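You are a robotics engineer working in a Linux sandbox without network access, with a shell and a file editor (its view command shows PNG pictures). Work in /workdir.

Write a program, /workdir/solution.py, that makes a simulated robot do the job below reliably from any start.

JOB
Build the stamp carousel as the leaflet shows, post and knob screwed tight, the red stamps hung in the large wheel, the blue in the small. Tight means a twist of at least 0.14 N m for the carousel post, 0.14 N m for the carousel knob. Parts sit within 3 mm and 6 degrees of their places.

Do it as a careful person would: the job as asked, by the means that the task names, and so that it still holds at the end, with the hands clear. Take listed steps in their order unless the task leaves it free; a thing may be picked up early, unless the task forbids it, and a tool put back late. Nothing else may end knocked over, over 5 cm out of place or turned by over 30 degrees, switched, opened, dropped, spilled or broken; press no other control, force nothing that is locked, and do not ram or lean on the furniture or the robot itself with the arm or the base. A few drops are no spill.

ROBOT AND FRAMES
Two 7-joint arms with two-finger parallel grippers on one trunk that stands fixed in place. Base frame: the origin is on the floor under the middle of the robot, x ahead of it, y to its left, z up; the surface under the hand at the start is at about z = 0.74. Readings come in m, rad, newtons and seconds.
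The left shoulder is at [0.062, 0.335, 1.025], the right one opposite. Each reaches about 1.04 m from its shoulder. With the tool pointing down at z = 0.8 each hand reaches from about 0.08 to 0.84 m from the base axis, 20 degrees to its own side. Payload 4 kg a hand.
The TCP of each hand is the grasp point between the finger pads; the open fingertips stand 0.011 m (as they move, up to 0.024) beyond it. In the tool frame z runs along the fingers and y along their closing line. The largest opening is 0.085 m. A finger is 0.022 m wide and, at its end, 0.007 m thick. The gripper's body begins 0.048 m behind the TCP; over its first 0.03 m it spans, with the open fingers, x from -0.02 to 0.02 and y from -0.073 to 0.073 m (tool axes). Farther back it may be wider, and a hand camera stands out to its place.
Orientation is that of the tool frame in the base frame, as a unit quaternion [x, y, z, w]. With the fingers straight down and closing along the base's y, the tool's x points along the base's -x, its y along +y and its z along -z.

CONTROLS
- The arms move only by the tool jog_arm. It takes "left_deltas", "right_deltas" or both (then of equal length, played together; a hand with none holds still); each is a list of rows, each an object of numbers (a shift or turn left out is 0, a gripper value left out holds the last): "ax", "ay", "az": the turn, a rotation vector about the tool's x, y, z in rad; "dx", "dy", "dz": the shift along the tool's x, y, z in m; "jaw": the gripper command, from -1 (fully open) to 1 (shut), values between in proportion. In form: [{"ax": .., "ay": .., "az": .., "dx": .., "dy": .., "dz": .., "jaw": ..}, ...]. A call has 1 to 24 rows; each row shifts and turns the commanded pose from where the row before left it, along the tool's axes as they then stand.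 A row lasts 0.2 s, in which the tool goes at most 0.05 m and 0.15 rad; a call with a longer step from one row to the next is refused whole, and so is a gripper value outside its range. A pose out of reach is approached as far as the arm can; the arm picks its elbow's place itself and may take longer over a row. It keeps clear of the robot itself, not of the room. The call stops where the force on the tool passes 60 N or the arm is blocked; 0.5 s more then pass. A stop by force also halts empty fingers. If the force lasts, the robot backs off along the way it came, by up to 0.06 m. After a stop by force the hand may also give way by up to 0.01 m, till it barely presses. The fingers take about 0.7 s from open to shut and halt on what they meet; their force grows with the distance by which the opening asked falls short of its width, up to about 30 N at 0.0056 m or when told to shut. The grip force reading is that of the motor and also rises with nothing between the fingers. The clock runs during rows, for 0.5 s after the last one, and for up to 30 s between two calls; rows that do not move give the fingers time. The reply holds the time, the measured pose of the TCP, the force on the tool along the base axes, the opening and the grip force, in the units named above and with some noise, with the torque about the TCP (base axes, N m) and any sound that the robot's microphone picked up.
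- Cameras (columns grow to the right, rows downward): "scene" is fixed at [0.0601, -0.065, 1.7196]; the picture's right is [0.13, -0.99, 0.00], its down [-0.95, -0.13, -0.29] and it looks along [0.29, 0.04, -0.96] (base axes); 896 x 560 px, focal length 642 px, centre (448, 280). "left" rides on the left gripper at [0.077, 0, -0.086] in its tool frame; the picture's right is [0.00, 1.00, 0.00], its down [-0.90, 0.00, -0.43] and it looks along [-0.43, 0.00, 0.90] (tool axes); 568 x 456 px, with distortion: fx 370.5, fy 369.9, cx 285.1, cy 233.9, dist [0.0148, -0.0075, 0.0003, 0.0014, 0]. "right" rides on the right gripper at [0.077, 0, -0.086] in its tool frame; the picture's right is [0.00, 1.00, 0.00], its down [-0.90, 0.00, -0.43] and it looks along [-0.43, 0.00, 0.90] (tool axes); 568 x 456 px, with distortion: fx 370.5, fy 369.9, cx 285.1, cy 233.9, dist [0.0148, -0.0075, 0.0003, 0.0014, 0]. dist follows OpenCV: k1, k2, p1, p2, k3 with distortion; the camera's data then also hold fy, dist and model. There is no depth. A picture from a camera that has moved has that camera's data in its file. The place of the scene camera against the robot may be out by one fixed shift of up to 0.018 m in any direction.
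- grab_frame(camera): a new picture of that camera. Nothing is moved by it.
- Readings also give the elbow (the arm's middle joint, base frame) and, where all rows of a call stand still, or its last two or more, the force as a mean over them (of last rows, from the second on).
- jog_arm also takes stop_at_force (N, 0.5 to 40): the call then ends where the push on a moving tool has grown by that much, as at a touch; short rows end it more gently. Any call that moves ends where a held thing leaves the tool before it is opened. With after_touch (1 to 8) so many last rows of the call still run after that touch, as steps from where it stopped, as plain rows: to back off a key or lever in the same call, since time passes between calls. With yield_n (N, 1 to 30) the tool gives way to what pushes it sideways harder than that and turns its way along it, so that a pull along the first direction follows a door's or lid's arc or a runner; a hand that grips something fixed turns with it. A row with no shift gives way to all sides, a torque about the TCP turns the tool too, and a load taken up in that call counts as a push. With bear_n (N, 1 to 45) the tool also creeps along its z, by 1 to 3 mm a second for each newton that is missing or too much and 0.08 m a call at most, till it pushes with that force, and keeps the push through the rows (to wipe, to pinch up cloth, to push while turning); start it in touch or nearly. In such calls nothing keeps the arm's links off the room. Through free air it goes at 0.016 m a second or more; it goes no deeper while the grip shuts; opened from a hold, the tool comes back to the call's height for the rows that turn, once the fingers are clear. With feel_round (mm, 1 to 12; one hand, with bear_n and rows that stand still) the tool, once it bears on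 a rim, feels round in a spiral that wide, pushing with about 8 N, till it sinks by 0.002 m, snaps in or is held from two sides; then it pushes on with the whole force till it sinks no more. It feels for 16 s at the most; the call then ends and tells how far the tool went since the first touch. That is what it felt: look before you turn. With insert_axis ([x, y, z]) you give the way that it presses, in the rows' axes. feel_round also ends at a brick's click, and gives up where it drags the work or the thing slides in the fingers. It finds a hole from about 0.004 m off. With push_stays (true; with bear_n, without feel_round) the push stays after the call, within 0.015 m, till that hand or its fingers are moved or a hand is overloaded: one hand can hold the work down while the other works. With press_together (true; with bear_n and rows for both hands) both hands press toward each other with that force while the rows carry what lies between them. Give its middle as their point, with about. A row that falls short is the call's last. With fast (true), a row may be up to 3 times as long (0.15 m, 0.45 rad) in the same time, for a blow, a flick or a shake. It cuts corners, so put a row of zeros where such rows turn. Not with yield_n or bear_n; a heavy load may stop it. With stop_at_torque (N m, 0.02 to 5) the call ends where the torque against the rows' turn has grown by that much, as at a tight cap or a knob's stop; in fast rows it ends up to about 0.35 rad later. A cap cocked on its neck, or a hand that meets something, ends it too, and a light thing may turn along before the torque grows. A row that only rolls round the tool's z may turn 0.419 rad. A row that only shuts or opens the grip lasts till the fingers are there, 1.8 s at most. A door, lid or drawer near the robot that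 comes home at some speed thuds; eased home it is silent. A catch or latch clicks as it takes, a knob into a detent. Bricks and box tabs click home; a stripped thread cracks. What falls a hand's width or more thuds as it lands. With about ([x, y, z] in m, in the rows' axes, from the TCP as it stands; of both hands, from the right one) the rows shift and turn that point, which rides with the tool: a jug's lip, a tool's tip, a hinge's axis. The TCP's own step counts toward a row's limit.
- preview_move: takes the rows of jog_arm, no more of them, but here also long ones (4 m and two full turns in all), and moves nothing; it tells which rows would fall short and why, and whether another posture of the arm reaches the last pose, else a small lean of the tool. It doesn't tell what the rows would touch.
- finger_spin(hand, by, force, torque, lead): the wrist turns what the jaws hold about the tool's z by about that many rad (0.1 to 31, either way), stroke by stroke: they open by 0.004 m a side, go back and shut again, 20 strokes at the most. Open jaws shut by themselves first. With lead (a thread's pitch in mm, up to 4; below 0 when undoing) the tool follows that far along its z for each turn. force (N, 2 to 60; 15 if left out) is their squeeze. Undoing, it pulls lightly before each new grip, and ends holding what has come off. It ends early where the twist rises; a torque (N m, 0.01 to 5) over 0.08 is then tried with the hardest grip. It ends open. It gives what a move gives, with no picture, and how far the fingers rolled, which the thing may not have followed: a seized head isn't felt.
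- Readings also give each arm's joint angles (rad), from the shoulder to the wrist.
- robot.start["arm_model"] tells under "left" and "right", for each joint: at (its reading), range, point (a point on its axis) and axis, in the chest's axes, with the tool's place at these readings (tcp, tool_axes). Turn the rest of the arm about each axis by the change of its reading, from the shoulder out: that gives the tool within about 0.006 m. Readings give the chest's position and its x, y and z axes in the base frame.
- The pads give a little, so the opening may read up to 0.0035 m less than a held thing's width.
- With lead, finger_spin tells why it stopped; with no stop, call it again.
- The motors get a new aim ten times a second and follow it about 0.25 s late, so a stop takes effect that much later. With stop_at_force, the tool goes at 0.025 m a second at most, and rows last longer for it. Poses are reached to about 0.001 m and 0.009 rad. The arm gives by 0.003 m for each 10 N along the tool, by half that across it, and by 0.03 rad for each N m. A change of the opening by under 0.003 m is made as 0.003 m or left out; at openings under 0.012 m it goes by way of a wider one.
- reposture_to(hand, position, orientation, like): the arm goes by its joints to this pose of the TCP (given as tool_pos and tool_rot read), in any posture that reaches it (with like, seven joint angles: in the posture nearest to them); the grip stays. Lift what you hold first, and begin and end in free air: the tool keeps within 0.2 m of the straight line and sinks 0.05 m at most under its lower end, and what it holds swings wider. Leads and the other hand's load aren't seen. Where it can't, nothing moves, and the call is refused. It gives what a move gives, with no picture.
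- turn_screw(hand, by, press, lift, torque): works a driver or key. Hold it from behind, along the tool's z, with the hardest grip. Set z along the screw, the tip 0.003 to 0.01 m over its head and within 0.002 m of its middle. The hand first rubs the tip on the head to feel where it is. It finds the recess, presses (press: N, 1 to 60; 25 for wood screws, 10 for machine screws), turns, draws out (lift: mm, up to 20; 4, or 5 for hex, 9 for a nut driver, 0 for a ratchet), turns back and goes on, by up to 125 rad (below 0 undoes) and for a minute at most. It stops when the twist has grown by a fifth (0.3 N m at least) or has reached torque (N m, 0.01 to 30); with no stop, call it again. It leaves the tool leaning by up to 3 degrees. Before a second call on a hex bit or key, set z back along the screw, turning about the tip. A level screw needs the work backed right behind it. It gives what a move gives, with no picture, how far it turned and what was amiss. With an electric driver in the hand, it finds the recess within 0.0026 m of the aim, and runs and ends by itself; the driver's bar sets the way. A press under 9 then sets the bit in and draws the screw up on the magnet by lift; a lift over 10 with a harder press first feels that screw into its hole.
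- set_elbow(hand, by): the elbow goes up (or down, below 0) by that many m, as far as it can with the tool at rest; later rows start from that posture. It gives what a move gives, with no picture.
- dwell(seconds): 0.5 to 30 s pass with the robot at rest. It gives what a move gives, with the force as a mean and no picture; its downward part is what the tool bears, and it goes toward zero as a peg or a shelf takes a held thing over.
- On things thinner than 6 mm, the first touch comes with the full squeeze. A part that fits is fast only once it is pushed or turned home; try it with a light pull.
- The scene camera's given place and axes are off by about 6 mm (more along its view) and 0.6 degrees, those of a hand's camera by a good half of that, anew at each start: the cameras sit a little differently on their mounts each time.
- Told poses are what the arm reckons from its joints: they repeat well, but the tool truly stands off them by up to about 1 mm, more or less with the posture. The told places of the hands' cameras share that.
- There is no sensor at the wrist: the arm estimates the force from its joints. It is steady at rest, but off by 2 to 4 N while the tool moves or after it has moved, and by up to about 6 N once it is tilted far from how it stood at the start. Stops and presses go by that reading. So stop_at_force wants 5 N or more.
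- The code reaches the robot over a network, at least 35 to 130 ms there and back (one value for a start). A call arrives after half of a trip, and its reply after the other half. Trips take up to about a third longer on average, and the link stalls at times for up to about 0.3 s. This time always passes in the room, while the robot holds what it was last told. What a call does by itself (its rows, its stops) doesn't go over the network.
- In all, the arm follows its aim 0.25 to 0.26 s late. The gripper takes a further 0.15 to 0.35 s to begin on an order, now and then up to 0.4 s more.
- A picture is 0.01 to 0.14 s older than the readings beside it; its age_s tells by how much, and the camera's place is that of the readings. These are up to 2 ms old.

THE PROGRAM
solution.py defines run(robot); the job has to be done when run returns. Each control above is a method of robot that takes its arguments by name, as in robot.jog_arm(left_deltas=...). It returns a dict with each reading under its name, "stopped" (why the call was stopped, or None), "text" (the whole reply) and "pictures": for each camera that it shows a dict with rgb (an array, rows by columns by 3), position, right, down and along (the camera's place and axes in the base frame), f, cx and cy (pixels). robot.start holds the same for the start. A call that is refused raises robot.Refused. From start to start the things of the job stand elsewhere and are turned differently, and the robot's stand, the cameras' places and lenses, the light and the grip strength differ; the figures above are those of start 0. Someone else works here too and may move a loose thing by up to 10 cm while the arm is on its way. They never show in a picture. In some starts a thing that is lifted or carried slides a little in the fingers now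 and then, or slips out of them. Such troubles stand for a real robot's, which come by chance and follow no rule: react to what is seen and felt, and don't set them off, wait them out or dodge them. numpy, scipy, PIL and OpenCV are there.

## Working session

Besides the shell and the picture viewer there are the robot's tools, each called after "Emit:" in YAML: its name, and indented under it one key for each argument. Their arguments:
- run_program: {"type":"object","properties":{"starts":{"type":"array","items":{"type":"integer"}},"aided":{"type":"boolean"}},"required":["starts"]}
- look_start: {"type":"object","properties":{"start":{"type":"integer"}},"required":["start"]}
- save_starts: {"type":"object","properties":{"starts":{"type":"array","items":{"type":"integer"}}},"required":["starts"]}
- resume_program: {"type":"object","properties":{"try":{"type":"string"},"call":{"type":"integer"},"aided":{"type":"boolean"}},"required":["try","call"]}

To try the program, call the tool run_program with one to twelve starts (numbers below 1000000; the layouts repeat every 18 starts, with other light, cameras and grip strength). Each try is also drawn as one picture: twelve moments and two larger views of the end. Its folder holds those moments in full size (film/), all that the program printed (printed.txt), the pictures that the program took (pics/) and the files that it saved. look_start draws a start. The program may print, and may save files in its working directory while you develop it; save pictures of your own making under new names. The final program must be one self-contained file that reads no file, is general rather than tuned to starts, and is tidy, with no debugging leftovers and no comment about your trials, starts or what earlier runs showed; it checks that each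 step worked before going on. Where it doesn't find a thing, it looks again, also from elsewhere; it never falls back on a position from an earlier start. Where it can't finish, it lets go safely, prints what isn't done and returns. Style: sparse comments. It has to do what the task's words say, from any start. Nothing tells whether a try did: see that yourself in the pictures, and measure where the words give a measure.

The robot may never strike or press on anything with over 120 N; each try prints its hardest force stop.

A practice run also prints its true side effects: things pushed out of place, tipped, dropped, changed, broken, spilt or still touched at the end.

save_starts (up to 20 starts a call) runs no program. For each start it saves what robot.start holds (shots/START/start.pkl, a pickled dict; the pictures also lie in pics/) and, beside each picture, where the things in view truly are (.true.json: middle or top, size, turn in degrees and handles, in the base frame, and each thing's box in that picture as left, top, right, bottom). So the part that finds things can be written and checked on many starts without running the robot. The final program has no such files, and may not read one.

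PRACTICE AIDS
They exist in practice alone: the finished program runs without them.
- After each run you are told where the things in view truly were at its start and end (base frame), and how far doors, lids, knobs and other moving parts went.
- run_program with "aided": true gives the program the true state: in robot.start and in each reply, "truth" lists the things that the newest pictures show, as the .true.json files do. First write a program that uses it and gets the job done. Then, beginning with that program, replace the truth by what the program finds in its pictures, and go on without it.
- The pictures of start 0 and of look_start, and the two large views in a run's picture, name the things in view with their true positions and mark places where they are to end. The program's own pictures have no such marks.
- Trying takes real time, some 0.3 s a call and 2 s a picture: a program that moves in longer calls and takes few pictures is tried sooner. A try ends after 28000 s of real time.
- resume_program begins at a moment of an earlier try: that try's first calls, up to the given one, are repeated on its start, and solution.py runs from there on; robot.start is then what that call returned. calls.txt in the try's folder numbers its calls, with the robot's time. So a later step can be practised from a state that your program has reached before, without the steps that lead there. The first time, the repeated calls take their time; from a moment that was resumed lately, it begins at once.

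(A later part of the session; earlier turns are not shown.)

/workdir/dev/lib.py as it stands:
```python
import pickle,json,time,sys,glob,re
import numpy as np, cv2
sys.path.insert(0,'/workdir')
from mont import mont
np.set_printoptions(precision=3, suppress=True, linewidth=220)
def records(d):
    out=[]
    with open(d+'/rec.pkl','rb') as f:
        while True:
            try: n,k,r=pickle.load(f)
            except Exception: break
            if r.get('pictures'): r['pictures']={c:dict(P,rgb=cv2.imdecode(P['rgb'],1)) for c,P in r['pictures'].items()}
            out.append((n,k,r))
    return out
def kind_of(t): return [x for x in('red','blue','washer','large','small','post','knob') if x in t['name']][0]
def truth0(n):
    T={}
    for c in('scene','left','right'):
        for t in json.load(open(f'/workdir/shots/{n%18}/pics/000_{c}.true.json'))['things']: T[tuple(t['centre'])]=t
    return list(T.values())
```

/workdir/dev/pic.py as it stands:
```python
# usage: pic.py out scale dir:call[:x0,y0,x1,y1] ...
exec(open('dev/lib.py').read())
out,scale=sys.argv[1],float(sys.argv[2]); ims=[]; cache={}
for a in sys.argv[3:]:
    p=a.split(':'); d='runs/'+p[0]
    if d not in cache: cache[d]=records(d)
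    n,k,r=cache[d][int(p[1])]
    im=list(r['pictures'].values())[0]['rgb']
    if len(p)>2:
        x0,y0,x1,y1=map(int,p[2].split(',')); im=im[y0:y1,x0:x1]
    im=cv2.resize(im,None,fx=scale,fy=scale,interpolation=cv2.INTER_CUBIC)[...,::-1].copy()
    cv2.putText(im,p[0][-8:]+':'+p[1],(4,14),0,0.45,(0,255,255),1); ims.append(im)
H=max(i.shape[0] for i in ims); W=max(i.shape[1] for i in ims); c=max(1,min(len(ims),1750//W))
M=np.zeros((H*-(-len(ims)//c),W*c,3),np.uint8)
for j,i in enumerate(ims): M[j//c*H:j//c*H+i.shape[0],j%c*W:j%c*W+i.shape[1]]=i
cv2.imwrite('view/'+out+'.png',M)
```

Emit:
run_program:
  starts: [113,116,213,115,123,124,125,126,127,128,129,130]
  aided: true

```text
start 113: the program ran to its end; ended at 1213 s after 555 calls; force stops 0; side effects: none; picture: runs/028_start113/film.png
truly, at the start (base frame, m): brass washer middle [0.488, -0.035, 0.759], turned -90.0 degrees; large wheel middle [0.513, 0.276, 0.76], turned -174.0 degrees; red knob stamp middle [0.41, 0.446, 0.771], turned 23.0 degrees; red knob stamp middle [0.338, 0.315, 0.78], turned -90.0 degrees; red knob stamp middle [0.393, 0.279, 0.78], turned 44.0 degrees; red knob stamp middle [0.346, 0.407, 0.78], turned -153.0 degrees; red knob stamp middle [0.32, 0.082, 0.78], turned 94.0 degrees; red knob stamp middle [0.638, 0.128, 0.752], turned -86.0 degrees; brass washer middle [0.428, -0.035, 0.759], turned -90.0 degrees; small wheel middle [0.533, -0.125, 0.76], turned -90.0 degrees; blue knob stamp middle [0.3, -0.203, 0.771], turned -4.0 degrees; blue knob stamp middle [0.313, -0.035, 0.78], turned -76.0 degrees; blue knob stamp middle [0.386, 0.048, 0.78], turned -21.0 degrees; blue knob stamp middle [0.307, -0.139, 0.78], turned -11.0 degrees; carousel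 post middle [0.563, -0.03, 0.806], turned 90.0 degrees; carousel knob middle [0.381, -0.03, 0.765], turned 98.0 degrees
truly, at the end (base frame, m): large wheel middle [0.473, 0.11, 0.845], turned 148.0 degrees; red knob stamp middle [0.423, 0.142, 0.826], turned 35.0 degrees; red knob stamp middle [0.527, 0.138, 0.826], turned 149.0 degrees; red knob stamp middle [0.47, 0.051, 0.826], turned -180.0 degrees; red knob stamp middle [0.476, 0.17, 0.826], turned -140.0 degrees; red knob stamp middle [0.524, 0.078, 0.826], turned 91.0 degrees; red knob stamp middle [0.42, 0.083, 0.826], turned -167.0 degrees; small wheel middle [0.472, 0.11, 0.948], turned -91.0 degrees; blue knob stamp middle [0.472, 0.073, 0.929], turned -18.0 degrees; blue knob stamp middle [0.474, 0.147, 0.929], turned -92.0 degrees; blue knob stamp middle [0.436, 0.111, 0.929], turned 68.0 degrees; blue knob stamp middle [0.51, 0.109, 0.929], turned -59.0 degrees; carousel post middle [0.473, 0.11, 0.914], turned 167.0 degrees; carousel knob middle [0.473, 0.11, 0.977], turned 102.0 degrees; folded yellow t-shirt middle [0.463, -0.335, 0.771], turned -89.0 degrees; folded yellow t-shirt middle [0.473, -0.33, 0.75], turned -91.0 degrees
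93 Trouble: the red stamp slipped out of the fingers.
269 Trouble: the red stamp slipped out of the fingers.
317 Trouble: things have moved.
554 The carousel is built.
real 2573 cpu 124

start 116: the program ran to its end; ended at 1037 s after 472 calls; force stops 0; side effects: none; picture: runs/028_start116/film.png
truly, at the start (base frame, m): brass washer middle [0.488, -0.235, 0.759], turned -90.0 degrees; large wheel middle [0.521, 0.12, 0.76], turned -90.0 degrees; red knob stamp middle [0.368, 0.245, 0.771], turned 20.0 degrees; red knob stamp middle [0.385, 0.097, 0.78], turned 110.0 degrees; red knob stamp middle [0.324, -0.124, 0.78], turned -129.0 degrees; red knob stamp middle [0.418, 0.189, 0.78], turned 8.0 degrees; red knob stamp middle [0.349, -0.009, 0.78], turned 4.0 degrees; red knob stamp middle [0.598, -0.006, 0.78], turned -176.0 degrees; brass washer middle [0.428, -0.235, 0.759], turned -90.0 degrees; small wheel middle [0.538, -0.346, 0.76], turned -89.0 degrees; blue knob stamp middle [0.317, -0.2, 0.78], turned 39.0 degrees; blue knob stamp middle [0.427, -0.371, 0.78], turned -123.0 degrees; blue knob stamp middle [0.499, -0.182, 0.78], turned 149.0 degrees; blue knob stamp middle [0.351, -0.31, 0.78], turned 15.0 degrees; carousel post middle [0.563, -0.23, 0.806], turned 90.0 degrees; carousel knob middle [0.552, -0.001, 0.765], turned 173.0 degrees
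truly, at the end (base frame, m): large wheel middle [0.473, -0.09, 0.845], turned -91.0 degrees; red knob stamp middle [0.474, -0.031, 0.826], turned 51.0 degrees; red knob stamp middle [0.525, -0.062, 0.826], turned 49.0 degrees; red knob stamp middle [0.471, -0.15, 0.826], turned -115.0 degrees; red knob stamp middle [0.524, -0.122, 0.826], turned 169.0 degrees; red knob stamp middle [0.422, -0.059, 0.826], turned -177.0 degrees; carousel post middle [0.473, -0.09, 0.914], turned 91.0 degrees; carousel knob middle [0.473, -0.09, 0.977], turned -169.0 degrees; folded yellow t-shirt middle [0.463, -0.535, 0.771], turned -89.0 degrees; folded yellow t-shirt middle [0.473, -0.53, 0.75], turned -91.0 degrees
94 Trouble: the large wheel slipped out of the fingers.
155 Trouble: the red stamp slipped out of the fingers.
471 The carousel is built.
real 2252 cpu 71

start 213: the program ran to its end; ended at 990 s after 451 calls; force stops 0; side effects: none; picture: runs/028_start213/film.png
truly, at the start (base frame, m): brass washer middle [0.438, -0.185, 0.759], turned -90.0 degrees; large wheel middle [0.471, 0.17, 0.76], turned -90.0 degrees; red knob stamp middle [0.324, 0.208, 0.78], turned 141.0 degrees; red knob stamp middle [0.297, -0.077, 0.78], turned 140.0 degrees; red knob stamp middle [0.351, 0.153, 0.78], turned 157.0 degrees; red knob stamp middle [0.547, 0.285, 0.771], turned 132.0 degrees; red knob stamp middle [0.294, 0.15, 0.78], turned -13.0 degrees; red knob stamp middle [0.295, -0.005, 0.78], turned 42.0 degrees; brass washer middle [0.378, -0.185, 0.759], turned -90.0 degrees; small wheel middle [0.524, -0.289, 0.76], turned 89.0 degrees; blue knob stamp middle [0.453, -0.143, 0.78], turned 162.0 degrees; blue knob stamp middle [0.404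, -0.234, 0.78], turned -116.0 degrees; blue knob stamp middle [0.311, -0.155, 0.78], turned -105.0 degrees; blue knob stamp middle [0.35, -0.33, 0.78], turned -134.0 degrees; carousel post middle [0.513, -0.18, 0.806], turned 90.0 degrees; carousel knob middle [0.426, -0.325, 0.765], turned 78.0 degrees
truly, at the end (base frame, m): large wheel middle [0.422, -0.04, 0.845], turned -92.0 degrees; red knob stamp middle [0.372, -0.008, 0.826], turned -161.0 degrees; red knob stamp middle [0.42, -0.1, 0.826], turned 167.0 degrees; red knob stamp middle [0.37, -0.067, 0.826], turned -146.0 degrees; red knob stamp middle [0.424, 0.02, 0.826], turned 130.0 degrees; red knob stamp middle [0.472, -0.072, 0.826], turned 70.0 degrees; small wheel middle [0.423, -0.04, 0.948], turned 90.0 degrees; blue knob stamp middle [0.424, -0.003, 0.929], turned -168.0 degrees; blue knob stamp middle [0.386, -0.04, 0.929], turned -146.0 degrees; blue knob stamp middle [0.46, -0.041, 0.929], turned 51.0 degrees; blue knob stamp middle [0.423, -0.077, 0.929], turned -147.0 degrees; carousel post middle [0.423, -0.04, 0.914], turned 85.0 degrees; folded yellow t-shirt middle [0.413, -0.485, 0.771], turned -89.0 degrees; folded yellow t-shirt middle [0.423, -0.48, 0.75], turned -91.0 degrees
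287 Trouble: the small wheel slipped out of the fingers.
450 The carousel is built.
real 2231 cpu 78

start 115: the program ran to its end; ended at 1004 s after 457 calls; force stops 0; side effects: none; picture: runs/028_start115/film.png
truly, at the start (base frame, m): brass washer middle [0.488, -0.035, 0.759], turned -90.0 degrees; large wheel middle [0.521, 0.32, 0.76], turned -90.0 degrees; red knob stamp middle [0.405, 0.352, 0.78], turned -116.0 degrees; red knob stamp middle [0.377, 0.265, 0.78], turned -17.0 degrees; red knob stamp middle [0.505, 0.027, 0.78], turned -90.0 degrees; red knob stamp middle [0.341, 0.443, 0.771], turned -134.0 degrees; red knob stamp middle [0.35, 0.133, 0.78], turned 12.0 degrees; red knob stamp middle [0.316, 0.223, 0.78], turned 160.0 degrees; brass washer middle [0.428, -0.035, 0.759], turned -90.0 degrees; small wheel middle [0.533, -0.125, 0.76], turned -90.0 degrees; blue knob stamp middle [0.368, 0.053, 0.78], turned 135.0 degrees; blue knob stamp middle [0.312, 0.055, 0.78], turned 93.0 degrees; blue knob stamp middle [0.335, -0.04, 0.78], turned 128.0 degrees; blue knob stamp middle [0.403, -0.155, 0.78], turned -90.0 degrees; carousel post middle [0.563, -0.03, 0.806], turned 90.0 degrees; carousel knob middle [0.305, -0.177, 0.765], turned -12.0 degrees
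truly, at the end (base frame, m): large wheel middle [0.473, 0.111, 0.845], turned -89.0 degrees; red knob stamp middle [0.421, 0.139, 0.826], turned -70.0 degrees; red knob stamp middle [0.523, 0.141, 0.826], turned -46.0 degrees; red knob stamp middle [0.422, 0.08, 0.826], turned -48.0 degrees; red knob stamp middle [0.471, 0.17, 0.826], turned -120.0 degrees; red knob stamp middle [0.526, 0.081, 0.826], turned 2.0 degrees; red knob stamp middle [0.472, 0.05, 0.826], turned -106.0 degrees; small wheel middle [0.473, 0.111, 0.948], turned -92.0 degrees; blue knob stamp middle [0.475, 0.148, 0.929], turned 120.0 degrees; blue knob stamp middle [0.436, 0.112, 0.929], turned 122.0 degrees; blue knob stamp middle [0.471, 0.074, 0.929], turned -148.0 degrees; blue knob stamp middle [0.51, 0.11, 0.929], turned -100.0 degrees; carousel post middle [0.473, 0.11, 0.914], turned 76.0 degrees; carousel knob middle [0.473, 0.11, 0.977], turned 65.0 degrees; folded yellow t-shirt middle [0.463, -0.335, 0.771], turned -89.0 degrees; folded yellow t-shirt middle [0.473, -0.331, 0.75], turned -91.0 degrees
456 The carousel is built.
real 2297 cpu 72

start 123: the program ran to its end; ended at 983 s after 441 calls; force stops 0; side effects: none; picture: runs/028_start123/film.png
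truly, at the start (base frame, m): brass washer middle [0.438, -0.185, 0.759], turned -90.0 degrees; large wheel middle [0.471, 0.17, 0.76], turned -90.0 degrees; red knob stamp middle [0.324, 0.208, 0.78], turned 141.0 degrees; red knob stamp middle [0.297, -0.077, 0.78], turned 140.0 degrees; red knob stamp middle [0.351, 0.153, 0.78], turned 157.0 degrees; red knob stamp middle [0.547, 0.285, 0.771], turned 132.0 degrees; red knob stamp middle [0.294, 0.15, 0.78], turned -13.0 degrees; red knob stamp middle [0.295, -0.005, 0.78], turned 42.0 degrees; brass washer middle [0.378, -0.185, 0.759], turned -90.0 degrees; small wheel middle [0.524, -0.289, 0.76], turned 89.0 degrees; blue knob stamp middle [0.453, -0.143, 0.78], turned 162.0 degrees; blue knob stamp middle [0.404, -0.234, 0.78], turned -116.0 degrees; blue knob stamp middle [0.311, -0.155, 0.78], turned -105.0 degrees; blue knob stamp middle [0.35, -0.33, 0.78], turned -134.0 degrees; carousel post middle [0.513, -0.18, 0.806], turned 90.0 degrees; carousel knob middle [0.426, -0.325, 0.765], turned 78.0 degrees
truly, at the end (base frame, m): large wheel middle [0.423, -0.04, 0.845], turned -90.0 degrees; red knob stamp middle [0.371, -0.011, 0.826], turned 141.0 degrees; red knob stamp middle [0.424, -0.1, 0.826], turned 170.0 degrees; red knob stamp middle [0.371, -0.071, 0.826], turned -38.0 degrees; red knob stamp middle [0.422, 0.02, 0.826], turned 132.0 degrees; red knob stamp middle [0.474, -0.01, 0.826], turned -133.0 degrees; red knob stamp middle [0.475, -0.069, 0.826], turned 73.0 degrees; small wheel middle [0.423, -0.04, 0.948], turned 93.0 degrees; blue knob stamp middle [0.421, -0.003, 0.929], turned -161.0 degrees; blue knob stamp middle [0.386, -0.042, 0.929], turned -115.0 degrees; blue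 knob stamp middle [0.461, -0.038, 0.929], turned -21.0 degrees; blue knob stamp middle [0.426, -0.078, 0.929], turned -131.0 degrees; carousel post middle [0.423, -0.04, 0.914], turned 86.0 degrees; carousel knob middle [0.423, -0.04, 0.977], turned 74.0 degrees; folded yellow t-shirt middle [0.413, -0.485, 0.771], turned -89.0 degrees; folded yellow t-shirt middle [0.423, -0.48, 0.75], turned -91.0 degrees
53 Trouble: the blue stamp slipped out of the fingers.
440 The carousel is built.
real 2158 cpu 70

start 124: the program ran to its end; ended at 993 s after 449 calls; force stops 0; side effects: none; picture: runs/028_start124/film.png
truly, at the start (base frame, m): brass washer middle [0.538, -0.085, 0.759], turned -90.0 degrees; large wheel middle [0.571, 0.27, 0.76], turned -90.0 degrees; red knob stamp middle [0.352, 0.398, 0.771], turned -109.0 degrees; red knob stamp middle [0.421, 0.0, 0.78], turned -63.0 degrees; red knob stamp middle [0.371, -0.006, 0.78], turned -162.0 degrees; red knob stamp middle [0.449, 0.395, 0.771], turned -164.0 degrees; red knob stamp middle [0.397, 0.198, 0.78], turned -91.0 degrees; red knob stamp middle [0.637, 0.067, 0.78], turned 104.0 degrees; brass washer middle [0.478, -0.085, 0.759], turned -90.0 degrees; small wheel middle [0.583, -0.175, 0.76], turned -90.0 degrees; blue knob stamp middle [0.34, -0.151, 0.771], turned -66.0 degrees; blue knob stamp middle [0.387, -0.074, 0.78], turned 66.0 degrees; blue knob stamp middle [0.36, -0.216, 0.78], turned 150.0 degrees; blue knob stamp middle [0.468, -0.197, 0.78], turned 64.0 degrees; carousel post middle [0.613, -0.08, 0.806], turned 90.0 degrees; carousel knob middle [0.355, 0.06, 0.765], turned 87.0 degrees
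truly, at the end (base frame, m): large wheel middle [0.523, 0.06, 0.845], turned -89.0 degrees; red knob stamp middle [0.522, 0.119, 0.826], turned -94.0 degrees; red knob stamp middle [0.471, 0.03, 0.826], turned -34.0 degrees; red knob stamp middle [0.575, 0.03, 0.826], turned -86.0 degrees; red knob stamp middle [0.471, 0.088, 0.826], turned -149.0 degrees; red knob stamp middle [0.574, 0.09, 0.826], turned 155.0 degrees; red knob stamp middle [0.523, 0.0, 0.826], turned 153.0 degrees; small wheel middle [0.523, 0.06, 0.948], turned -91.0 degrees; blue knob stamp middle [0.56, 0.058, 0.929], turned -102.0 degrees; blue knob stamp middle [0.525, 0.098, 0.929], turned 63.0 degrees; blue knob stamp middle [0.522, 0.022, 0.929], turned 149.0 degrees; blue knob stamp middle [0.486, 0.062, 0.929], turned 49.0 degrees; carousel post middle [0.523, 0.06, 0.914], turned 86.0 degrees; carousel knob middle [0.523, 0.06, 0.977], turned 116.0 degrees; folded yellow t-shirt middle [0.513, -0.384, 0.771], turned -89.0 degrees; folded yellow t-shirt middle [0.523, -0.38, 0.75], turned -91.0 degrees
283 Trouble: the small wheel is not where it was.
448 The carousel is built.
real 2155 cpu 72

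start 125: the program ran to its end; ended at 1051 s after 455 calls; force stops 0; side effects: none; picture: runs/028_start125/film.png
truly, at the start (base frame, m): brass washer middle [0.588, -0.135, 0.759], turned -90.0 degrees; large wheel middle [0.621, 0.22, 0.76], turned -90.0 degrees; red knob stamp middle [0.582, 0.351, 0.771], turned 72.0 degrees; red knob stamp middle [0.667, 0.1, 0.78], turned -72.0 degrees; red knob stamp middle [0.426, 0.177, 0.78], turned 139.0 degrees; red knob stamp middle [0.469, 0.345, 0.771], turned -112.0 degrees; red knob stamp middle [0.676, 0.027, 0.78], turned 52.0 degrees; red knob stamp middle [0.427, -0.034, 0.78], turned 36.0 degrees; brass washer middle [0.528, -0.135, 0.759], turned -90.0 degrees; small wheel middle [0.633, -0.225, 0.76], turned -90.0 degrees; blue knob stamp middle [0.524, -0.267, 0.78], turned -33.0 degrees; blue knob stamp middle [0.451, -0.141, 0.78], turned -28.0 degrees; blue knob stamp middle [0.428, -0.094, 0.78], turned 126.0 degrees; blue knob stamp middle [0.482, -0.046, 0.78], turned 176.0 degrees; carousel post middle [0.663, -0.13, 0.806], turned 90.0 degrees; carousel knob middle [0.389, 0.085, 0.756], turned -160.0 degrees
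truly, at the end (base frame, m): large wheel middle [0.573, 0.01, 0.845], turned -89.0 degrees; red knob stamp middle [0.571, 0.069, 0.826], turned 14.0 degrees; red knob stamp middle [0.624, -0.02, 0.826], turned -120.0 degrees; red knob stamp middle [0.522, -0.022, 0.826], turned -160.0 degrees; red knob stamp middle [0.521, 0.038, 0.826], turned -96.0 degrees; red knob stamp middle [0.623, 0.04, 0.826], turned -51.0 degrees; red knob stamp middle [0.573, -0.05, 0.826], turned 52.0 degrees; small wheel middle [0.573, 0.01, 0.948], turned -89.0 degrees; blue knob stamp middle [0.536, 0.009, 0.929], turned -49.0 degrees; blue knob stamp middle [0.573, -0.028, 0.929], turned 48.0 degrees; blue knob stamp middle [0.61, 0.01, 0.929], turned 81.0 degrees; blue knob stamp middle [0.571, 0.047, 0.929], turned 163.0 degrees; carousel post middle [0.573, 0.01, 0.914], turned 80.0 degrees; carousel knob middle [0.573, 0.01, 0.977], turned -132.0 degrees; folded yellow t-shirt middle [0.563, -0.434, 0.771], turned -89.0 degrees; folded yellow t-shirt middle [0.573, -0.43, 0.75], turned -91.0 degrees
454 The carousel is built.
real 2269 cpu 77

start 126: the program ran to its end; ended at 1077 s after 511 calls; force stops 0; side effects: none; picture: runs/028_start126/film.png
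truly, at the start (base frame, m): brass washer middle [0.438, -0.185, 0.759], turned -90.0 degrees; large wheel middle [0.471, 0.17, 0.76], turned -90.0 degrees; red knob stamp middle [0.322, 0.313, 0.752], turned 22.0 degrees; red knob stamp middle [0.314, 0.008, 0.78], turned -167.0 degrees; red knob stamp middle [0.261, 0.113, 0.78], turned 114.0 degrees; red knob stamp middle [0.394, 0.294, 0.771], turned -115.0 degrees; red knob stamp middle [0.264, 0.197, 0.78], turned -103.0 degrees; red knob stamp middle [0.276, -0.061, 0.78], turned -23.0 degrees; brass washer middle [0.378, -0.185, 0.759], turned -90.0 degrees; small wheel middle [0.453, -0.285, 0.76], turned 1.0 degrees; blue knob stamp middle [0.602, -0.143, 0.751], turned 88.0 degrees; blue knob stamp middle [0.309, -0.218, 0.78], turned 13.0 degrees; blue knob stamp middle [0.287, -0.15, 0.78], turned -147.0 degrees; blue knob stamp middle [0.535, -0.056, 0.78], turned -12.0 degrees; carousel post middle [0.513, -0.18, 0.806], turned 90.0 degrees; carousel knob middle [0.521, 0.06, 0.765], turned 170.0 degrees
truly, at the end (base frame, m): large wheel middle [0.423, -0.04, 0.845], turned -91.0 degrees; red knob stamp middle [0.37, -0.068, 0.826], turned -21.0 degrees; red knob stamp middle [0.371, -0.008, 0.826], turned -168.0 degrees; red knob stamp middle [0.424, 0.02, 0.826], turned -101.0 degrees; red knob stamp middle [0.474, -0.011, 0.826], turned -119.0 degrees; red knob stamp middle [0.422, -0.101, 0.826], turned -10.0 degrees; small wheel middle [0.423, -0.04, 0.948], turned -2.0 degrees; blue knob stamp middle [0.425, -0.002, 0.929], turned 113.0 degrees; blue knob stamp middle [0.423, -0.077, 0.929], turned 10.0 degrees; blue knob stamp middle [0.386, -0.038, 0.929], turned -148.0 degrees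; blue knob stamp middle [0.461, -0.041, 0.929], turned 33.0 degrees; carousel post middle [0.423, -0.04, 0.914], turned 85.0 degrees; carousel knob middle [0.423, -0.04, 0.977], turned 166.0 degrees; folded yellow t-shirt middle [0.413, -0.485, 0.771], turned -89.0 degrees; folded yellow t-shirt middle [0.423, -0.48, 0.75], turned -91.0 degrees
510 The carousel is built.
real 2311 cpu 98

start 127: the program ran to its end; ended at 1018 s after 384 calls; force stops 0; side effects: carousel blue3 on the floor; picture: runs/028_start127/film.png
truly, at the start (base frame, m): brass washer middle [0.538, -0.185, 0.759], turned -90.0 degrees; large wheel middle [0.563, 0.197, 0.76], turned -2.0 degrees; red knob stamp middle [0.384, 0.289, 0.771], turned -95.0 degrees; red knob stamp middle [0.357, 0.024, 0.78], turned -161.0 degrees; red knob stamp middle [0.65, 0.04, 0.78], turned -165.0 degrees; red knob stamp middle [0.383, 0.213, 0.78], turned 80.0 degrees; red knob stamp middle [0.448, 0.165, 0.78], turned -90.0 degrees; red knob stamp middle [0.432, 0.082, 0.78], turned 120.0 degrees; brass washer middle [0.478, -0.185, 0.759], turned -90.0 degrees; small wheel middle [0.583, -0.275, 0.76], turned -90.0 degrees; blue knob stamp middle [0.62, -0.112, 0.78], turned -125.0 degrees; blue knob stamp middle [0.39, -0.104, 0.78], turned 63.0 degrees; blue knob stamp middle [0.503, -0.253, 0.78], turned -3.0 degrees; blue knob stamp middle [0.318, -0.175, 0.751], turned 91.0 degrees; carousel post middle [0.613, -0.18, 0.806], turned 90.0 degrees; carousel knob middle [0.458, -0.274, 0.765], turned 20.0 degrees
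truly, at the end (base frame, m): large wheel middle [0.563, 0.197, 0.76], turned -2.0 degrees; red knob stamp middle [0.384, 0.289, 0.771], turned -95.0 degrees; red knob stamp middle [0.65, 0.04, 0.78], turned -165.0 degrees; red knob stamp middle [0.383, 0.213, 0.78], turned 80.0 degrees; red knob stamp middle [0.448, 0.165, 0.78], turned -90.0 degrees; carousel knob middle [0.458, -0.274, 0.765], turned 20.0 degrees; folded yellow t-shirt middle [0.513, -0.484, 0.771], turned -89.0 degrees; folded yellow t-shirt middle [0.523, -0.48, 0.75], turned -91.0 degrees
180 Trouble: the blue stamp is not where it was.
383 Stopped: a washer cannot be found. Not done: washer, large wheel, red stamps, post, washer, small wheel, blue stamps, knob, the last check.
real 1917 cpu 582

start 128: the program ran to its end; ended at 979 s after 445 calls; force stops 0; side effects: none; picture: runs/028_start128/film.png
truly, at the start (base frame, m): brass washer middle [0.538, -0.235, 0.759], turned -90.0 degrees; large wheel middle [0.571, 0.12, 0.76], turned -90.0 degrees; red knob stamp middle [0.365, 0.195, 0.78], turned 85.0 degrees; red knob stamp middle [0.539, -0.19, 0.78], turned -158.0 degrees; red knob stamp middle [0.61, -0.045, 0.78], turned 104.0 degrees; red knob stamp middle [0.366, 0.246, 0.771], turned -30.0 degrees; red knob stamp middle [0.394, 0.098, 0.78], turned -22.0 degrees; red knob stamp middle [0.388, -0.015, 0.78], turned -167.0 degrees; brass washer middle [0.478, -0.235, 0.759], turned -90.0 degrees; small wheel middle [0.582, -0.341, 0.76], turned -177.0 degrees; blue knob stamp middle [0.394, -0.25, 0.78], turned -60.0 degrees; blue knob stamp middle [0.44, -0.367, 0.78], turned -145.0 degrees; blue knob stamp middle [0.667, -0.173, 0.771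], turned 80.0 degrees; blue knob stamp middle [0.492, -0.338, 0.78], turned 74.0 degrees; carousel post middle [0.613, -0.23, 0.806], turned 90.0 degrees; carousel knob middle [0.456, 0.048, 0.765], turned -153.0 degrees
truly, at the end (base frame, m): large wheel middle [0.523, -0.09, 0.845], turned -93.0 degrees; red knob stamp middle [0.525, -0.031, 0.826], turned 80.0 degrees; red knob stamp middle [0.518, -0.149, 0.826], turned -114.0 degrees; red knob stamp middle [0.468, -0.117, 0.826], turned 103.0 degrees; red knob stamp middle [0.472, -0.058, 0.826], turned -33.0 degrees; red knob stamp middle [0.575, -0.063, 0.826], turned -83.0 degrees; red knob stamp middle [0.572, -0.122, 0.826], turned -67.0 degrees; small wheel middle [0.523, -0.09, 0.948], turned -179.0 degrees; blue knob stamp middle [0.522, -0.053, 0.929], turned -89.0 degrees; blue knob stamp middle [0.524, -0.127, 0.929], turned -145.0 degrees; blue knob stamp middle [0.56, -0.088, 0.929], turned -50.0 degrees; blue knob stamp middle [0.486, -0.09, 0.929], turned 59.0 degrees; carousel post middle [0.523, -0.09, 0.914], turned 89.0 degrees; carousel knob middle [0.523, -0.09, 0.977], turned -153.0 degrees; folded yellow t-shirt middle [0.513, -0.534, 0.771], turned -89.0 degrees; folded yellow t-shirt middle [0.523, -0.53, 0.75], turned -91.0 degrees
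444 The carousel is built.
real 2188 cpu 70

start 129: the program ran to its end; ended at 1061 s after 486 calls; force stops 0; side effects: none; picture: runs/028_start129/film.png
truly, at the start (base frame, m): brass washer middle [0.538, -0.085, 0.759], turned -90.0 degrees; large wheel middle [0.571, 0.27, 0.76], turned -90.0 degrees; red knob stamp middle [0.468, 0.299, 0.78], turned 97.0 degrees; red knob stamp middle [0.379, 0.229, 0.78], turned 145.0 degrees; red knob stamp middle [0.428, -0.013, 0.78], turned -155.0 degrees; red knob stamp middle [0.475, 0.393, 0.771], turned -170.0 degrees; red knob stamp middle [0.532, -0.031, 0.78], turned -127.0 degrees; red knob stamp middle [0.63, -0.013, 0.78], turned -158.0 degrees; brass washer middle [0.478, -0.085, 0.759], turned -90.0 degrees; small wheel middle [0.501, -0.195, 0.76], turned 4.0 degrees; blue knob stamp middle [0.395, 0.112, 0.78], turned -171.0 degrees; blue knob stamp middle [0.394, -0.077, 0.78], turned -46.0 degrees; blue knob stamp middle [0.358, -0.009, 0.78], turned 177.0 degrees; blue knob stamp middle [0.338, -0.23, 0.771], turned 39.0 degrees; carousel post middle [0.613, -0.08, 0.806], turned 90.0 degrees; carousel knob middle [0.636, 0.055, 0.765], turned -36.0 degrees
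truly, at the end (base frame, m): large wheel middle [0.523, 0.06, 0.845], turned -93.0 degrees; red knob stamp middle [0.474, 0.092, 0.826], turned 93.0 degrees; red knob stamp middle [0.576, 0.087, 0.826], turned 114.0 degrees; red knob stamp middle [0.471, 0.033, 0.826], turned -144.0 degrees; red knob stamp middle [0.526, 0.12, 0.826], turned -173.0 degrees; red knob stamp middle [0.52, 0.0, 0.826], turned -69.0 degrees; red knob stamp middle [0.573, 0.028, 0.826], turned -116.0 degrees; small wheel middle [0.524, 0.06, 0.948], turned -1.0 degrees; blue knob stamp middle [0.524, 0.097, 0.929], turned 173.0 degrees; blue knob stamp middle [0.561, 0.06, 0.929], turned 165.0 degrees; blue knob stamp middle [0.486, 0.06, 0.929], turned 27.0 degrees; blue knob stamp middle [0.523, 0.022, 0.929], turned 24.0 degrees; carousel post middle [0.523, 0.06, 0.914], turned 86.0 degrees; carousel knob middle [0.523, 0.06, 0.977], turned 37.0 degrees; folded yellow t-shirt middle [0.513, -0.384, 0.771], turned -89.0 degrees; folded yellow t-shirt middle [0.523, -0.38, 0.75], turned -91.0 degrees
363 Trouble: the blue stamp slipped out of the fingers.
485 The carousel is built.
real 2321 cpu 85

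start 130: the program ran to its end; ended at 1018 s after 469 calls; force stops 0; side effects: none; picture: runs/028_start130/film.png
truly, at the start (base frame, m): brass washer middle [0.438, -0.085, 0.759], turned -90.0 degrees; large wheel middle [0.471, 0.27, 0.76], turned -90.0 degrees; red knob stamp middle [0.339, 0.4, 0.771], turned 138.0 degrees; red knob stamp middle [0.54, 0.077, 0.78], turned 55.0 degrees; red knob stamp middle [0.286, 0.046, 0.78], turned 48.0 degrees; red knob stamp middle [0.284, 0.4, 0.771], turned -12.0 degrees; red knob stamp middle [0.514, 0.154, 0.78], turned -160.0 degrees; red knob stamp middle [0.287, 0.149, 0.78], turned -47.0 degrees; brass washer middle [0.378, -0.085, 0.759], turned -90.0 degrees; small wheel middle [0.442, -0.191, 0.76], turned 5.0 degrees; blue knob stamp middle [0.299, -0.229, 0.78], turned -149.0 degrees; blue knob stamp middle [0.239, -0.135, 0.771], turned -88.0 degrees; blue knob stamp middle [0.312, -0.09, 0.78], turned 101.0 degrees; blue knob stamp middle [0.32, -0.028, 0.78], turned -91.0 degrees; carousel post middle [0.513, -0.08, 0.806], turned 90.0 degrees; carousel knob middle [0.428, -0.038, 0.765], turned -117.0 degrees
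truly, at the end (base frame, m): large wheel middle [0.423, 0.06, 0.845], turned -92.0 degrees; red knob stamp middle [0.424, 0.12, 0.826], turned 150.0 degrees; red knob stamp middle [0.476, 0.089, 0.826], turned -81.0 degrees; red knob stamp middle [0.421, 0.001, 0.826], turned 59.0 degrees; red knob stamp middle [0.473, 0.028, 0.826], turned 62.0 degrees; red knob stamp middle [0.371, 0.033, 0.826], turned -134.0 degrees; red knob stamp middle [0.373, 0.092, 0.826], turned -44.0 degrees; small wheel middle [0.423, 0.06, 0.948], turned -1.0 degrees; blue knob stamp middle [0.421, 0.023, 0.929], turned -167.0 degrees; blue knob stamp middle [0.386, 0.06, 0.929], turned -121.0 degrees; blue knob stamp middle [0.46, 0.059, 0.929], turned 36.0 degrees; blue knob stamp middle [0.424, 0.098, 0.929], turned -104.0 degrees; carousel post middle [0.423, 0.06, 0.914], turned 94.0 degrees; carousel knob middle [0.423, 0.06, 0.977], turned -98.0 degrees; folded yellow t-shirt middle [0.413, -0.385, 0.771], turned -89.0 degrees; folded yellow t-shirt middle [0.423, -0.38, 0.75], turned -91.0 degrees
296 Trouble: the small wheel is not where it was.
469 The carousel is built.
real 2205 cpu 80
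```

```bash
cd /workdir; grep -v '   try' runs/028_start127/log.txt | cut -c1-190 | grep -v -e '   slot' -e 'no way' -e '   track' -e 'spindle?' | head -90
```

```text
   3    6 base [(array([ 0.52 , -0.041,  0.749]), 0.36), (array([ 0.511, -0.213,  0.749]), 0.15), (array([0.248, 0.201, 0.749]), 0.19), (array([0.247, 0.039, 0.749]), 0.37)]
   8   13 unwound left [0.38  0.5   1.08  1.897 0.002] [-0.326, 0.122, 0.194, 1.62, -0.024, 1.403, 1.766]
  13   21 unwound left [0.379 0.5   1.081 1.905 0.001] [-0.321, 0.122, 0.197, 1.616, -0.023, 1.407, 1.759]
  18   27       short left [0.247 0.039 0.95  0.4   0.   ] [-0.87   0.054 -2.   ] [0.9, -0.5, 1.0] 
  25   36 first left [241.72  39.26 749.  ]
  31   51 unwound right [ 0.38  -0.5    1.079 -1.9   -0.004] [-0.354, 0.12, 0.155, 1.621, -0.014, 1.4, 1.752]
  36   60 unwound right [ 0.38  -0.5    1.08  -1.897  0.003] [-0.293, 0.122, 0.232, 1.62, -0.031, 1.403, 1.775]
  48   75 first right [240.285  44.174 749.   ]
  48   75 eye left [ 1.377 -0.103  4.294  7.802 -0.267 -2.577] base [240.875  44.21  749.   ]
  48   75 eye right [-1.742  5.829 -8.822 -4.062 -2.349  5.777] base [240.398  44.118 749.   ]
  48   75 search 0 ['small', 'red', 'blue', 'washer', 'knob'] None
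  54  120 unwound right [ 0.38  -0.5    1.08  -1.899  0.002] [-0.332, 0.12, 0.188, 1.62, -0.024, 1.401, 1.765]
  59  129 unwound right [ 0.38  -0.5    1.081 -1.897 -0.003] [-0.311, 0.122, 0.206, 1.618, -0.021, 1.405, 1.763]
  71  144    refresh post [ 0.544 -0.189  0.748] [-0.923  2.946  0.   ] 0.34 0.41 1.21
  71  144 search 1 ['small', 'red', 'blue', 'washer', 'knob'] None
  73  168 unwound left [ 0.38   0.5    1.079  1.902 -0.001] [-0.342, 0.12, 0.175, 1.621, -0.023, 1.398, 1.759]
  75  174       short left [ 0.62   0.05   0.849  3.927 -0.4  ] [-1.892 -1.061  0.6  ] [1.0, 0.1, -0.2] 
  82  190 unwound right [ 0.38  -0.5    1.08  -1.902  0.004] [-0.333, 0.122, 0.185, 1.618, -0.026, 1.405, 1.763]
  84  195       short right [ 0.437  0.05   0.849 -0.785 -0.4  ] [-1.144 -1.561 -2.9  ] [-0.1, -3.2, -0.3] 
  89  203       short right [ 0.38 -0.5   1.08 -1.9   0.  ] [-1.9 -0.5 -2.1] [0.0, -1.9, 0.7] 
  99  223       short right [ 0.62  -0.133  0.849 -3.927 -0.4  ] [ 1.908 -0.613  0.9  ] [-1.3, -2.7, 2.4] 
 100  223    refresh red [0.441 0.086 0.74 ] [-4.492 -4.112  0.   ] 0.17 0.21 3.0
 100  223    refresh red [0.359 0.023 0.749] [-6.286  1.369  0.   ] 0.31 0.48 2.96
 100  223    refresh washer [ 0.559 -0.197  0.74 ] [-0.389 10.026  0.   ] 0.02 0.06 2.41
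 100  223    refresh post [ 0.544 -0.189  0.748] [1.953 1.028 0.   ] 0.11 0.11 2.33
 100  223    refresh blue [ 0.392 -0.108  0.749] [-4.155  1.805  0.   ] 0.31 0.47 2.52
 100  223 search 2 ['small', 'red', 'blue', 'washer', 'post', 'knob'] None
 119  277    refresh large [0.58  0.202 0.74 ] [-8.222  1.648  0.   ] 0.18 0.23 1.36
 119  277    refresh red [0.457 0.172 0.74 ] [-8.759  0.978  0.   ] 0.24 0.48 3.0
 119  277    refresh red [0.359 0.023 0.749] [-6.286  1.369  0.   ] 0.31 0.48 2.96
 119  277    refresh blue [ 0.515 -0.265  0.74 ] [0.088 0.259 0.   ] 0.35 0.35 1.98
 119  277    refresh blue [ 0.392 -0.108  0.749] [-4.155  1.805  0.   ] 0.31 0.47 2.52
 119  277 search 3 ['small', 'red', 'blue', 'washer', 'post', 'knob'] None
 122  314       short right [ 0.409 -0.461  1.04  -1.6    0.   ] [-1.868  1.063 -0.6  ] [-2.1, 0.7, 1.7] 
 135  328    refresh red [0.457 0.172 0.74 ] [-8.759  0.978  0.   ] 0.24 0.48 3.0
 135  328    refresh red [0.359 0.023 0.749] [-4.313  3.291  0.   ] 0.22 0.49 3.0
 135  328    refresh blue [ 0.515 -0.265  0.74 ] [-3.237  3.014  0.   ] 0.13 0.13 2.38
 135  328    refresh blue [ 0.392 -0.108  0.749] [-4.311  1.84   0.   ] 0.34 0.53 3.0
 135  328 search 4 ['red', 'blue', 'washer', 'post', 'knob'] None
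 151  376    refresh red [0.457 0.172 0.74 ] [-8.462 -4.684  0.   ] 0.12 0.45 2.25
 151  376    refresh red [0.359 0.023 0.749] [-6.345  0.977  0.   ] 0.22 0.57 2.94
 151  376    refresh blue [ 0.346 -0.173  0.762] [5.1   2.558 0.   ] 0.33 0.5 2.34
 151  376    refresh blue [ 0.392 -0.108  0.749] [-4.54   1.842  0.   ] 0.31 0.53 3.0
 151  376    red [0.384 0.291 0.74 ] 0 0.52
 151  376    red [0.386 0.216 0.749] 0 0.49
 151  376    red [0.457 0.172 0.74 ] 0 0.48
 151  376    red [0.353 0.024 0.749] 0 0.46
 151  376    blue [ 0.346 -0.173  0.762] 91 0.72
 151  376    blue [ 0.392 -0.108  0.749] 0 0.6
 151  376    large [0.564 0.2   0.75 ] 3 0.73
 151  376    small [ 0.582 -0.278  0.745] 4 0.48
 161  417 inspected blue [ 0.346 -0.174  0.758] [-1.    -0.01  -0.029] 91.6523982182045 0.8621444814071771
 164  433 pick blue left [ 0.287 -0.175  0.775  0.01  -0.8  ] room 0.03 48
 165  433    sight [1.216 1.196 0.   ] 0.75 1.0
 165  433    refresh blue [ 0.392 -0.108  0.749] [5.454 7.782 0.   ] 0.21 0.65 0.93
 167  437    sight [-1.917 -0.66   0.   ] 0.57 1.0
 169  438    grip 0.0215 [-27.368  -0.     53.01 ] [-0.385  1.636  0.392] 0.55
 171  440    hold [3.712 0.068 4.132] -0.096 [0.4  0.46 0.37 0.3  0.13 0.7  0.36 0.7 ] 0.58
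 174  446    hold [-3.922 -0.192  3.06 ] 0.042 [0.65 0.67 0.69 0.7  0.71 0.83 0.83 0.83] 0.62
 177  450 set down blue left [ 0.287 -0.142  0.813  1.047  0.742] [ 0.276 -0.158  0.749] 0.2276096625033561
 178  451       | heard: thud, thud
 180  453    sight [6.946 0.348 0.   ] 0.09 1.0
 180  453 Trouble: the blue stamp is not where it was.
 181  456 search 0 ['red', 'blue', 'washer', 'post', 'knob'] [ 0.276 -0.158  0.799]
 182  461       short left [0.38 0.5  1.08 1.9  0.  ] [-0.6  0.9 -1.7] [1.2, -0.6, 1.0] 
 191  469    refresh red [0.353 0.024 0.749] [4.933 1.735 0.   ] 0.35 0.74 2.0
 191  469    refresh blue [ 0.398 -0.1    0.749] [-5.678 -3.857  0.   ] 0.27 0.7 3.0
 191  469 search 1 ['red', 'blue', 'washer', 'post', 'knob'] [ 0.276 -0.158  0.799]
 210  497    refresh red [0.457 0.172 0.74 ] [-8.315  0.364  0.   ] 0.26 0.48 3.0
 210  497    refresh red [0.441 0.09  0.74 ] [-7.92   2.275  0.   ] 0.15 0.41 2.74
 210  497 search 2 ['red', 'blue', 'washer', 'post', 'knob'] [ 0.276 -0.158  0.799]
 212  518       short left [ 0.617  0.054  0.849  3.927 -0.4  ] [ 1.626  1.026 -0.8  ] [-0.3, -0.5, -1.1] 
 236  561    refresh red [0.457 0.172 0.74 ] [-8.315  0.364  0.   ] 0.26 0.48 3.0
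 236  561    refresh red [0.358 0.026 0.749] [-4.836 -1.24   0.   ] 0.31 0.51 2.57
 236  561    refresh blue [ 0.392 -0.104  0.749] [-3.72  -2.147  0.   ] 0.27 0.47 2.61
 236  561    refresh small [ 0.582 -0.278  0.745] [ 2.113 -4.192  0.   ] 0.31 0.55 0.77
 236  561    refresh red [0.441 0.09  0.74 ] [-3.46   0.708  0.   ] 0.17 0.16 3.0
 236  561 search 3 ['red', 'blue', 'washer', 'post', 'knob'] [ 0.276 -0.158  0.799]
 255  613    refresh red [0.457 0.172 0.74 ] [-8.315  0.364  0.   ] 0.26 0.48 3.0
 255  613    refresh red [0.358 0.026 0.749] [-4.836 -1.24   0.   ] 0.31 0.51 2.57
 255  613    refresh blue [ 0.392 -0.104  0.749] [-3.72  -2.147  0.   ] 0.27 0.47 2.61
 255  613    refresh small [ 0.582 -0.278  0.745] [3.124 1.977 0.   ] 0.29 0.48 1.72
 255  613 search 4 ['red', 'blue', 'washer', 'post', 'knob'] [ 0.276 -0.158  0.799]
 271  664    refresh red [0.457 0.172 0.74 ] [-8.255 -4.605  0.   ] 0.14 0.41 2.12
 271  664    refresh red [0.358 0.026 0.749] [-4.958 -1.559  0.   ] 0.33 0.58 3.0
 271  664    refresh blue [ 0.392 -0.104  0.749] [-3.922 -2.156  0.   ] 0.27 0.48 3.0
 271  664    refresh small [ 0.582 -0.278  0.745] [3.124 1.977 0.   ] 0.29 0.48 1.72
 271  664 search 5 ['red', 'blue', 'washer', 'post', 'knob'] [ 0.276 -0.158  0.799]
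 287  712    refresh red [0.457 0.172 0.74 ] [-8.255 -4.605  0.   ] 0.14 0.41 2.12
 287  712    refresh blue [ 0.392 -0.104  0.749] [-3.922 -2.156  0.   ] 0.27 0.48 3.0
```

View /workdir/runs/028_start127/film.png

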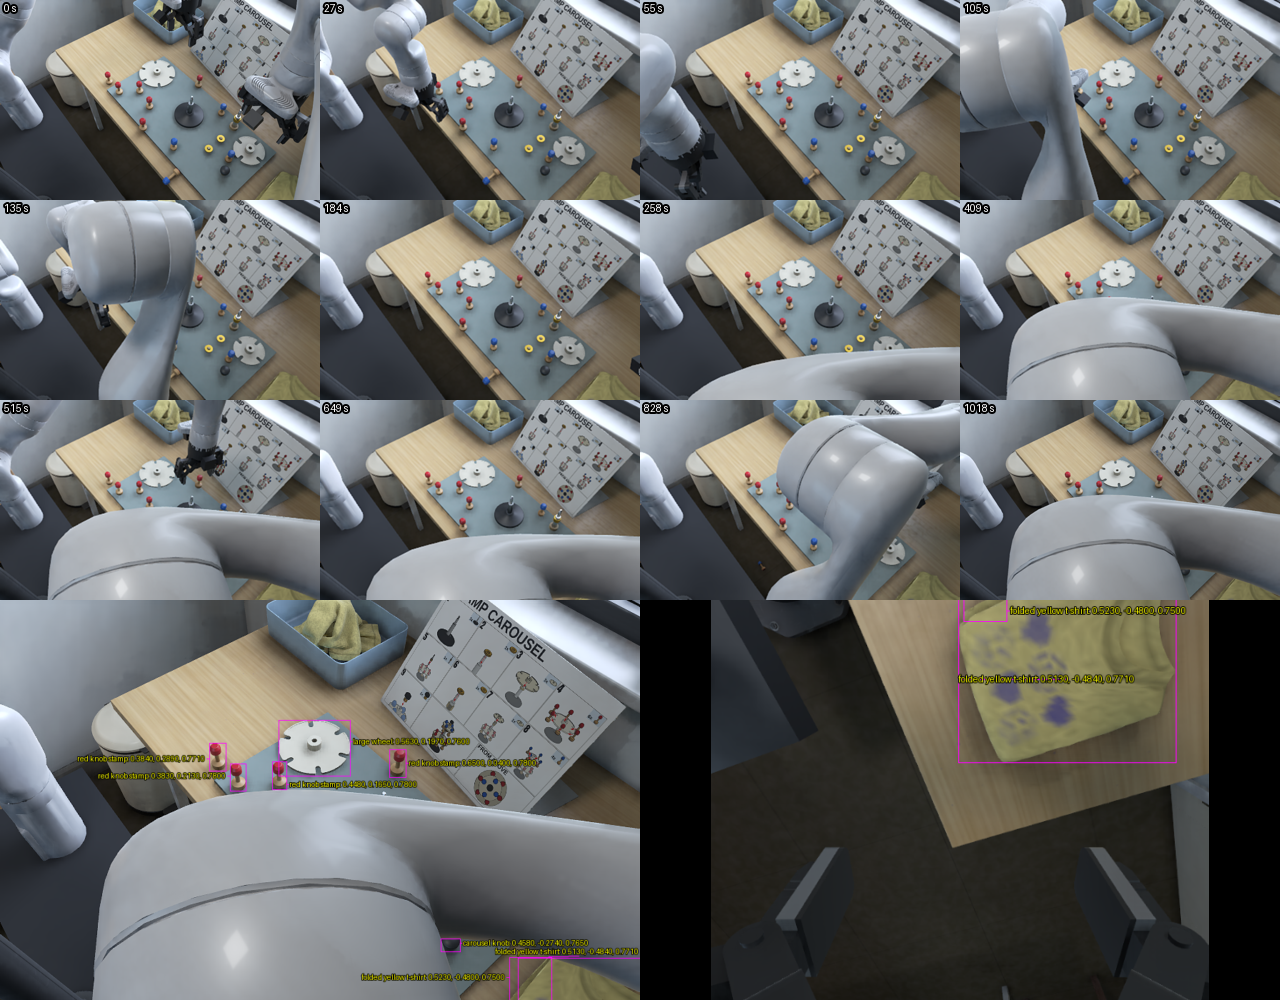

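```bash
cd /workdir && python dev/pic.py base 1 028_start127:3 028_start128:3 2>&1 | tail -2; for d in runs/019_* runs/020_* runs/028_*; do echo -n "$(echo $d | cut -c6-) "; grep -m2 ' base \[' $d/log.txt | grep -v eye | grep -o '), [0-9.]*)' | tr -d '),' | tr '\n' ' '; echo; done | column -c 200
```

```text
bash: column: command not found
```

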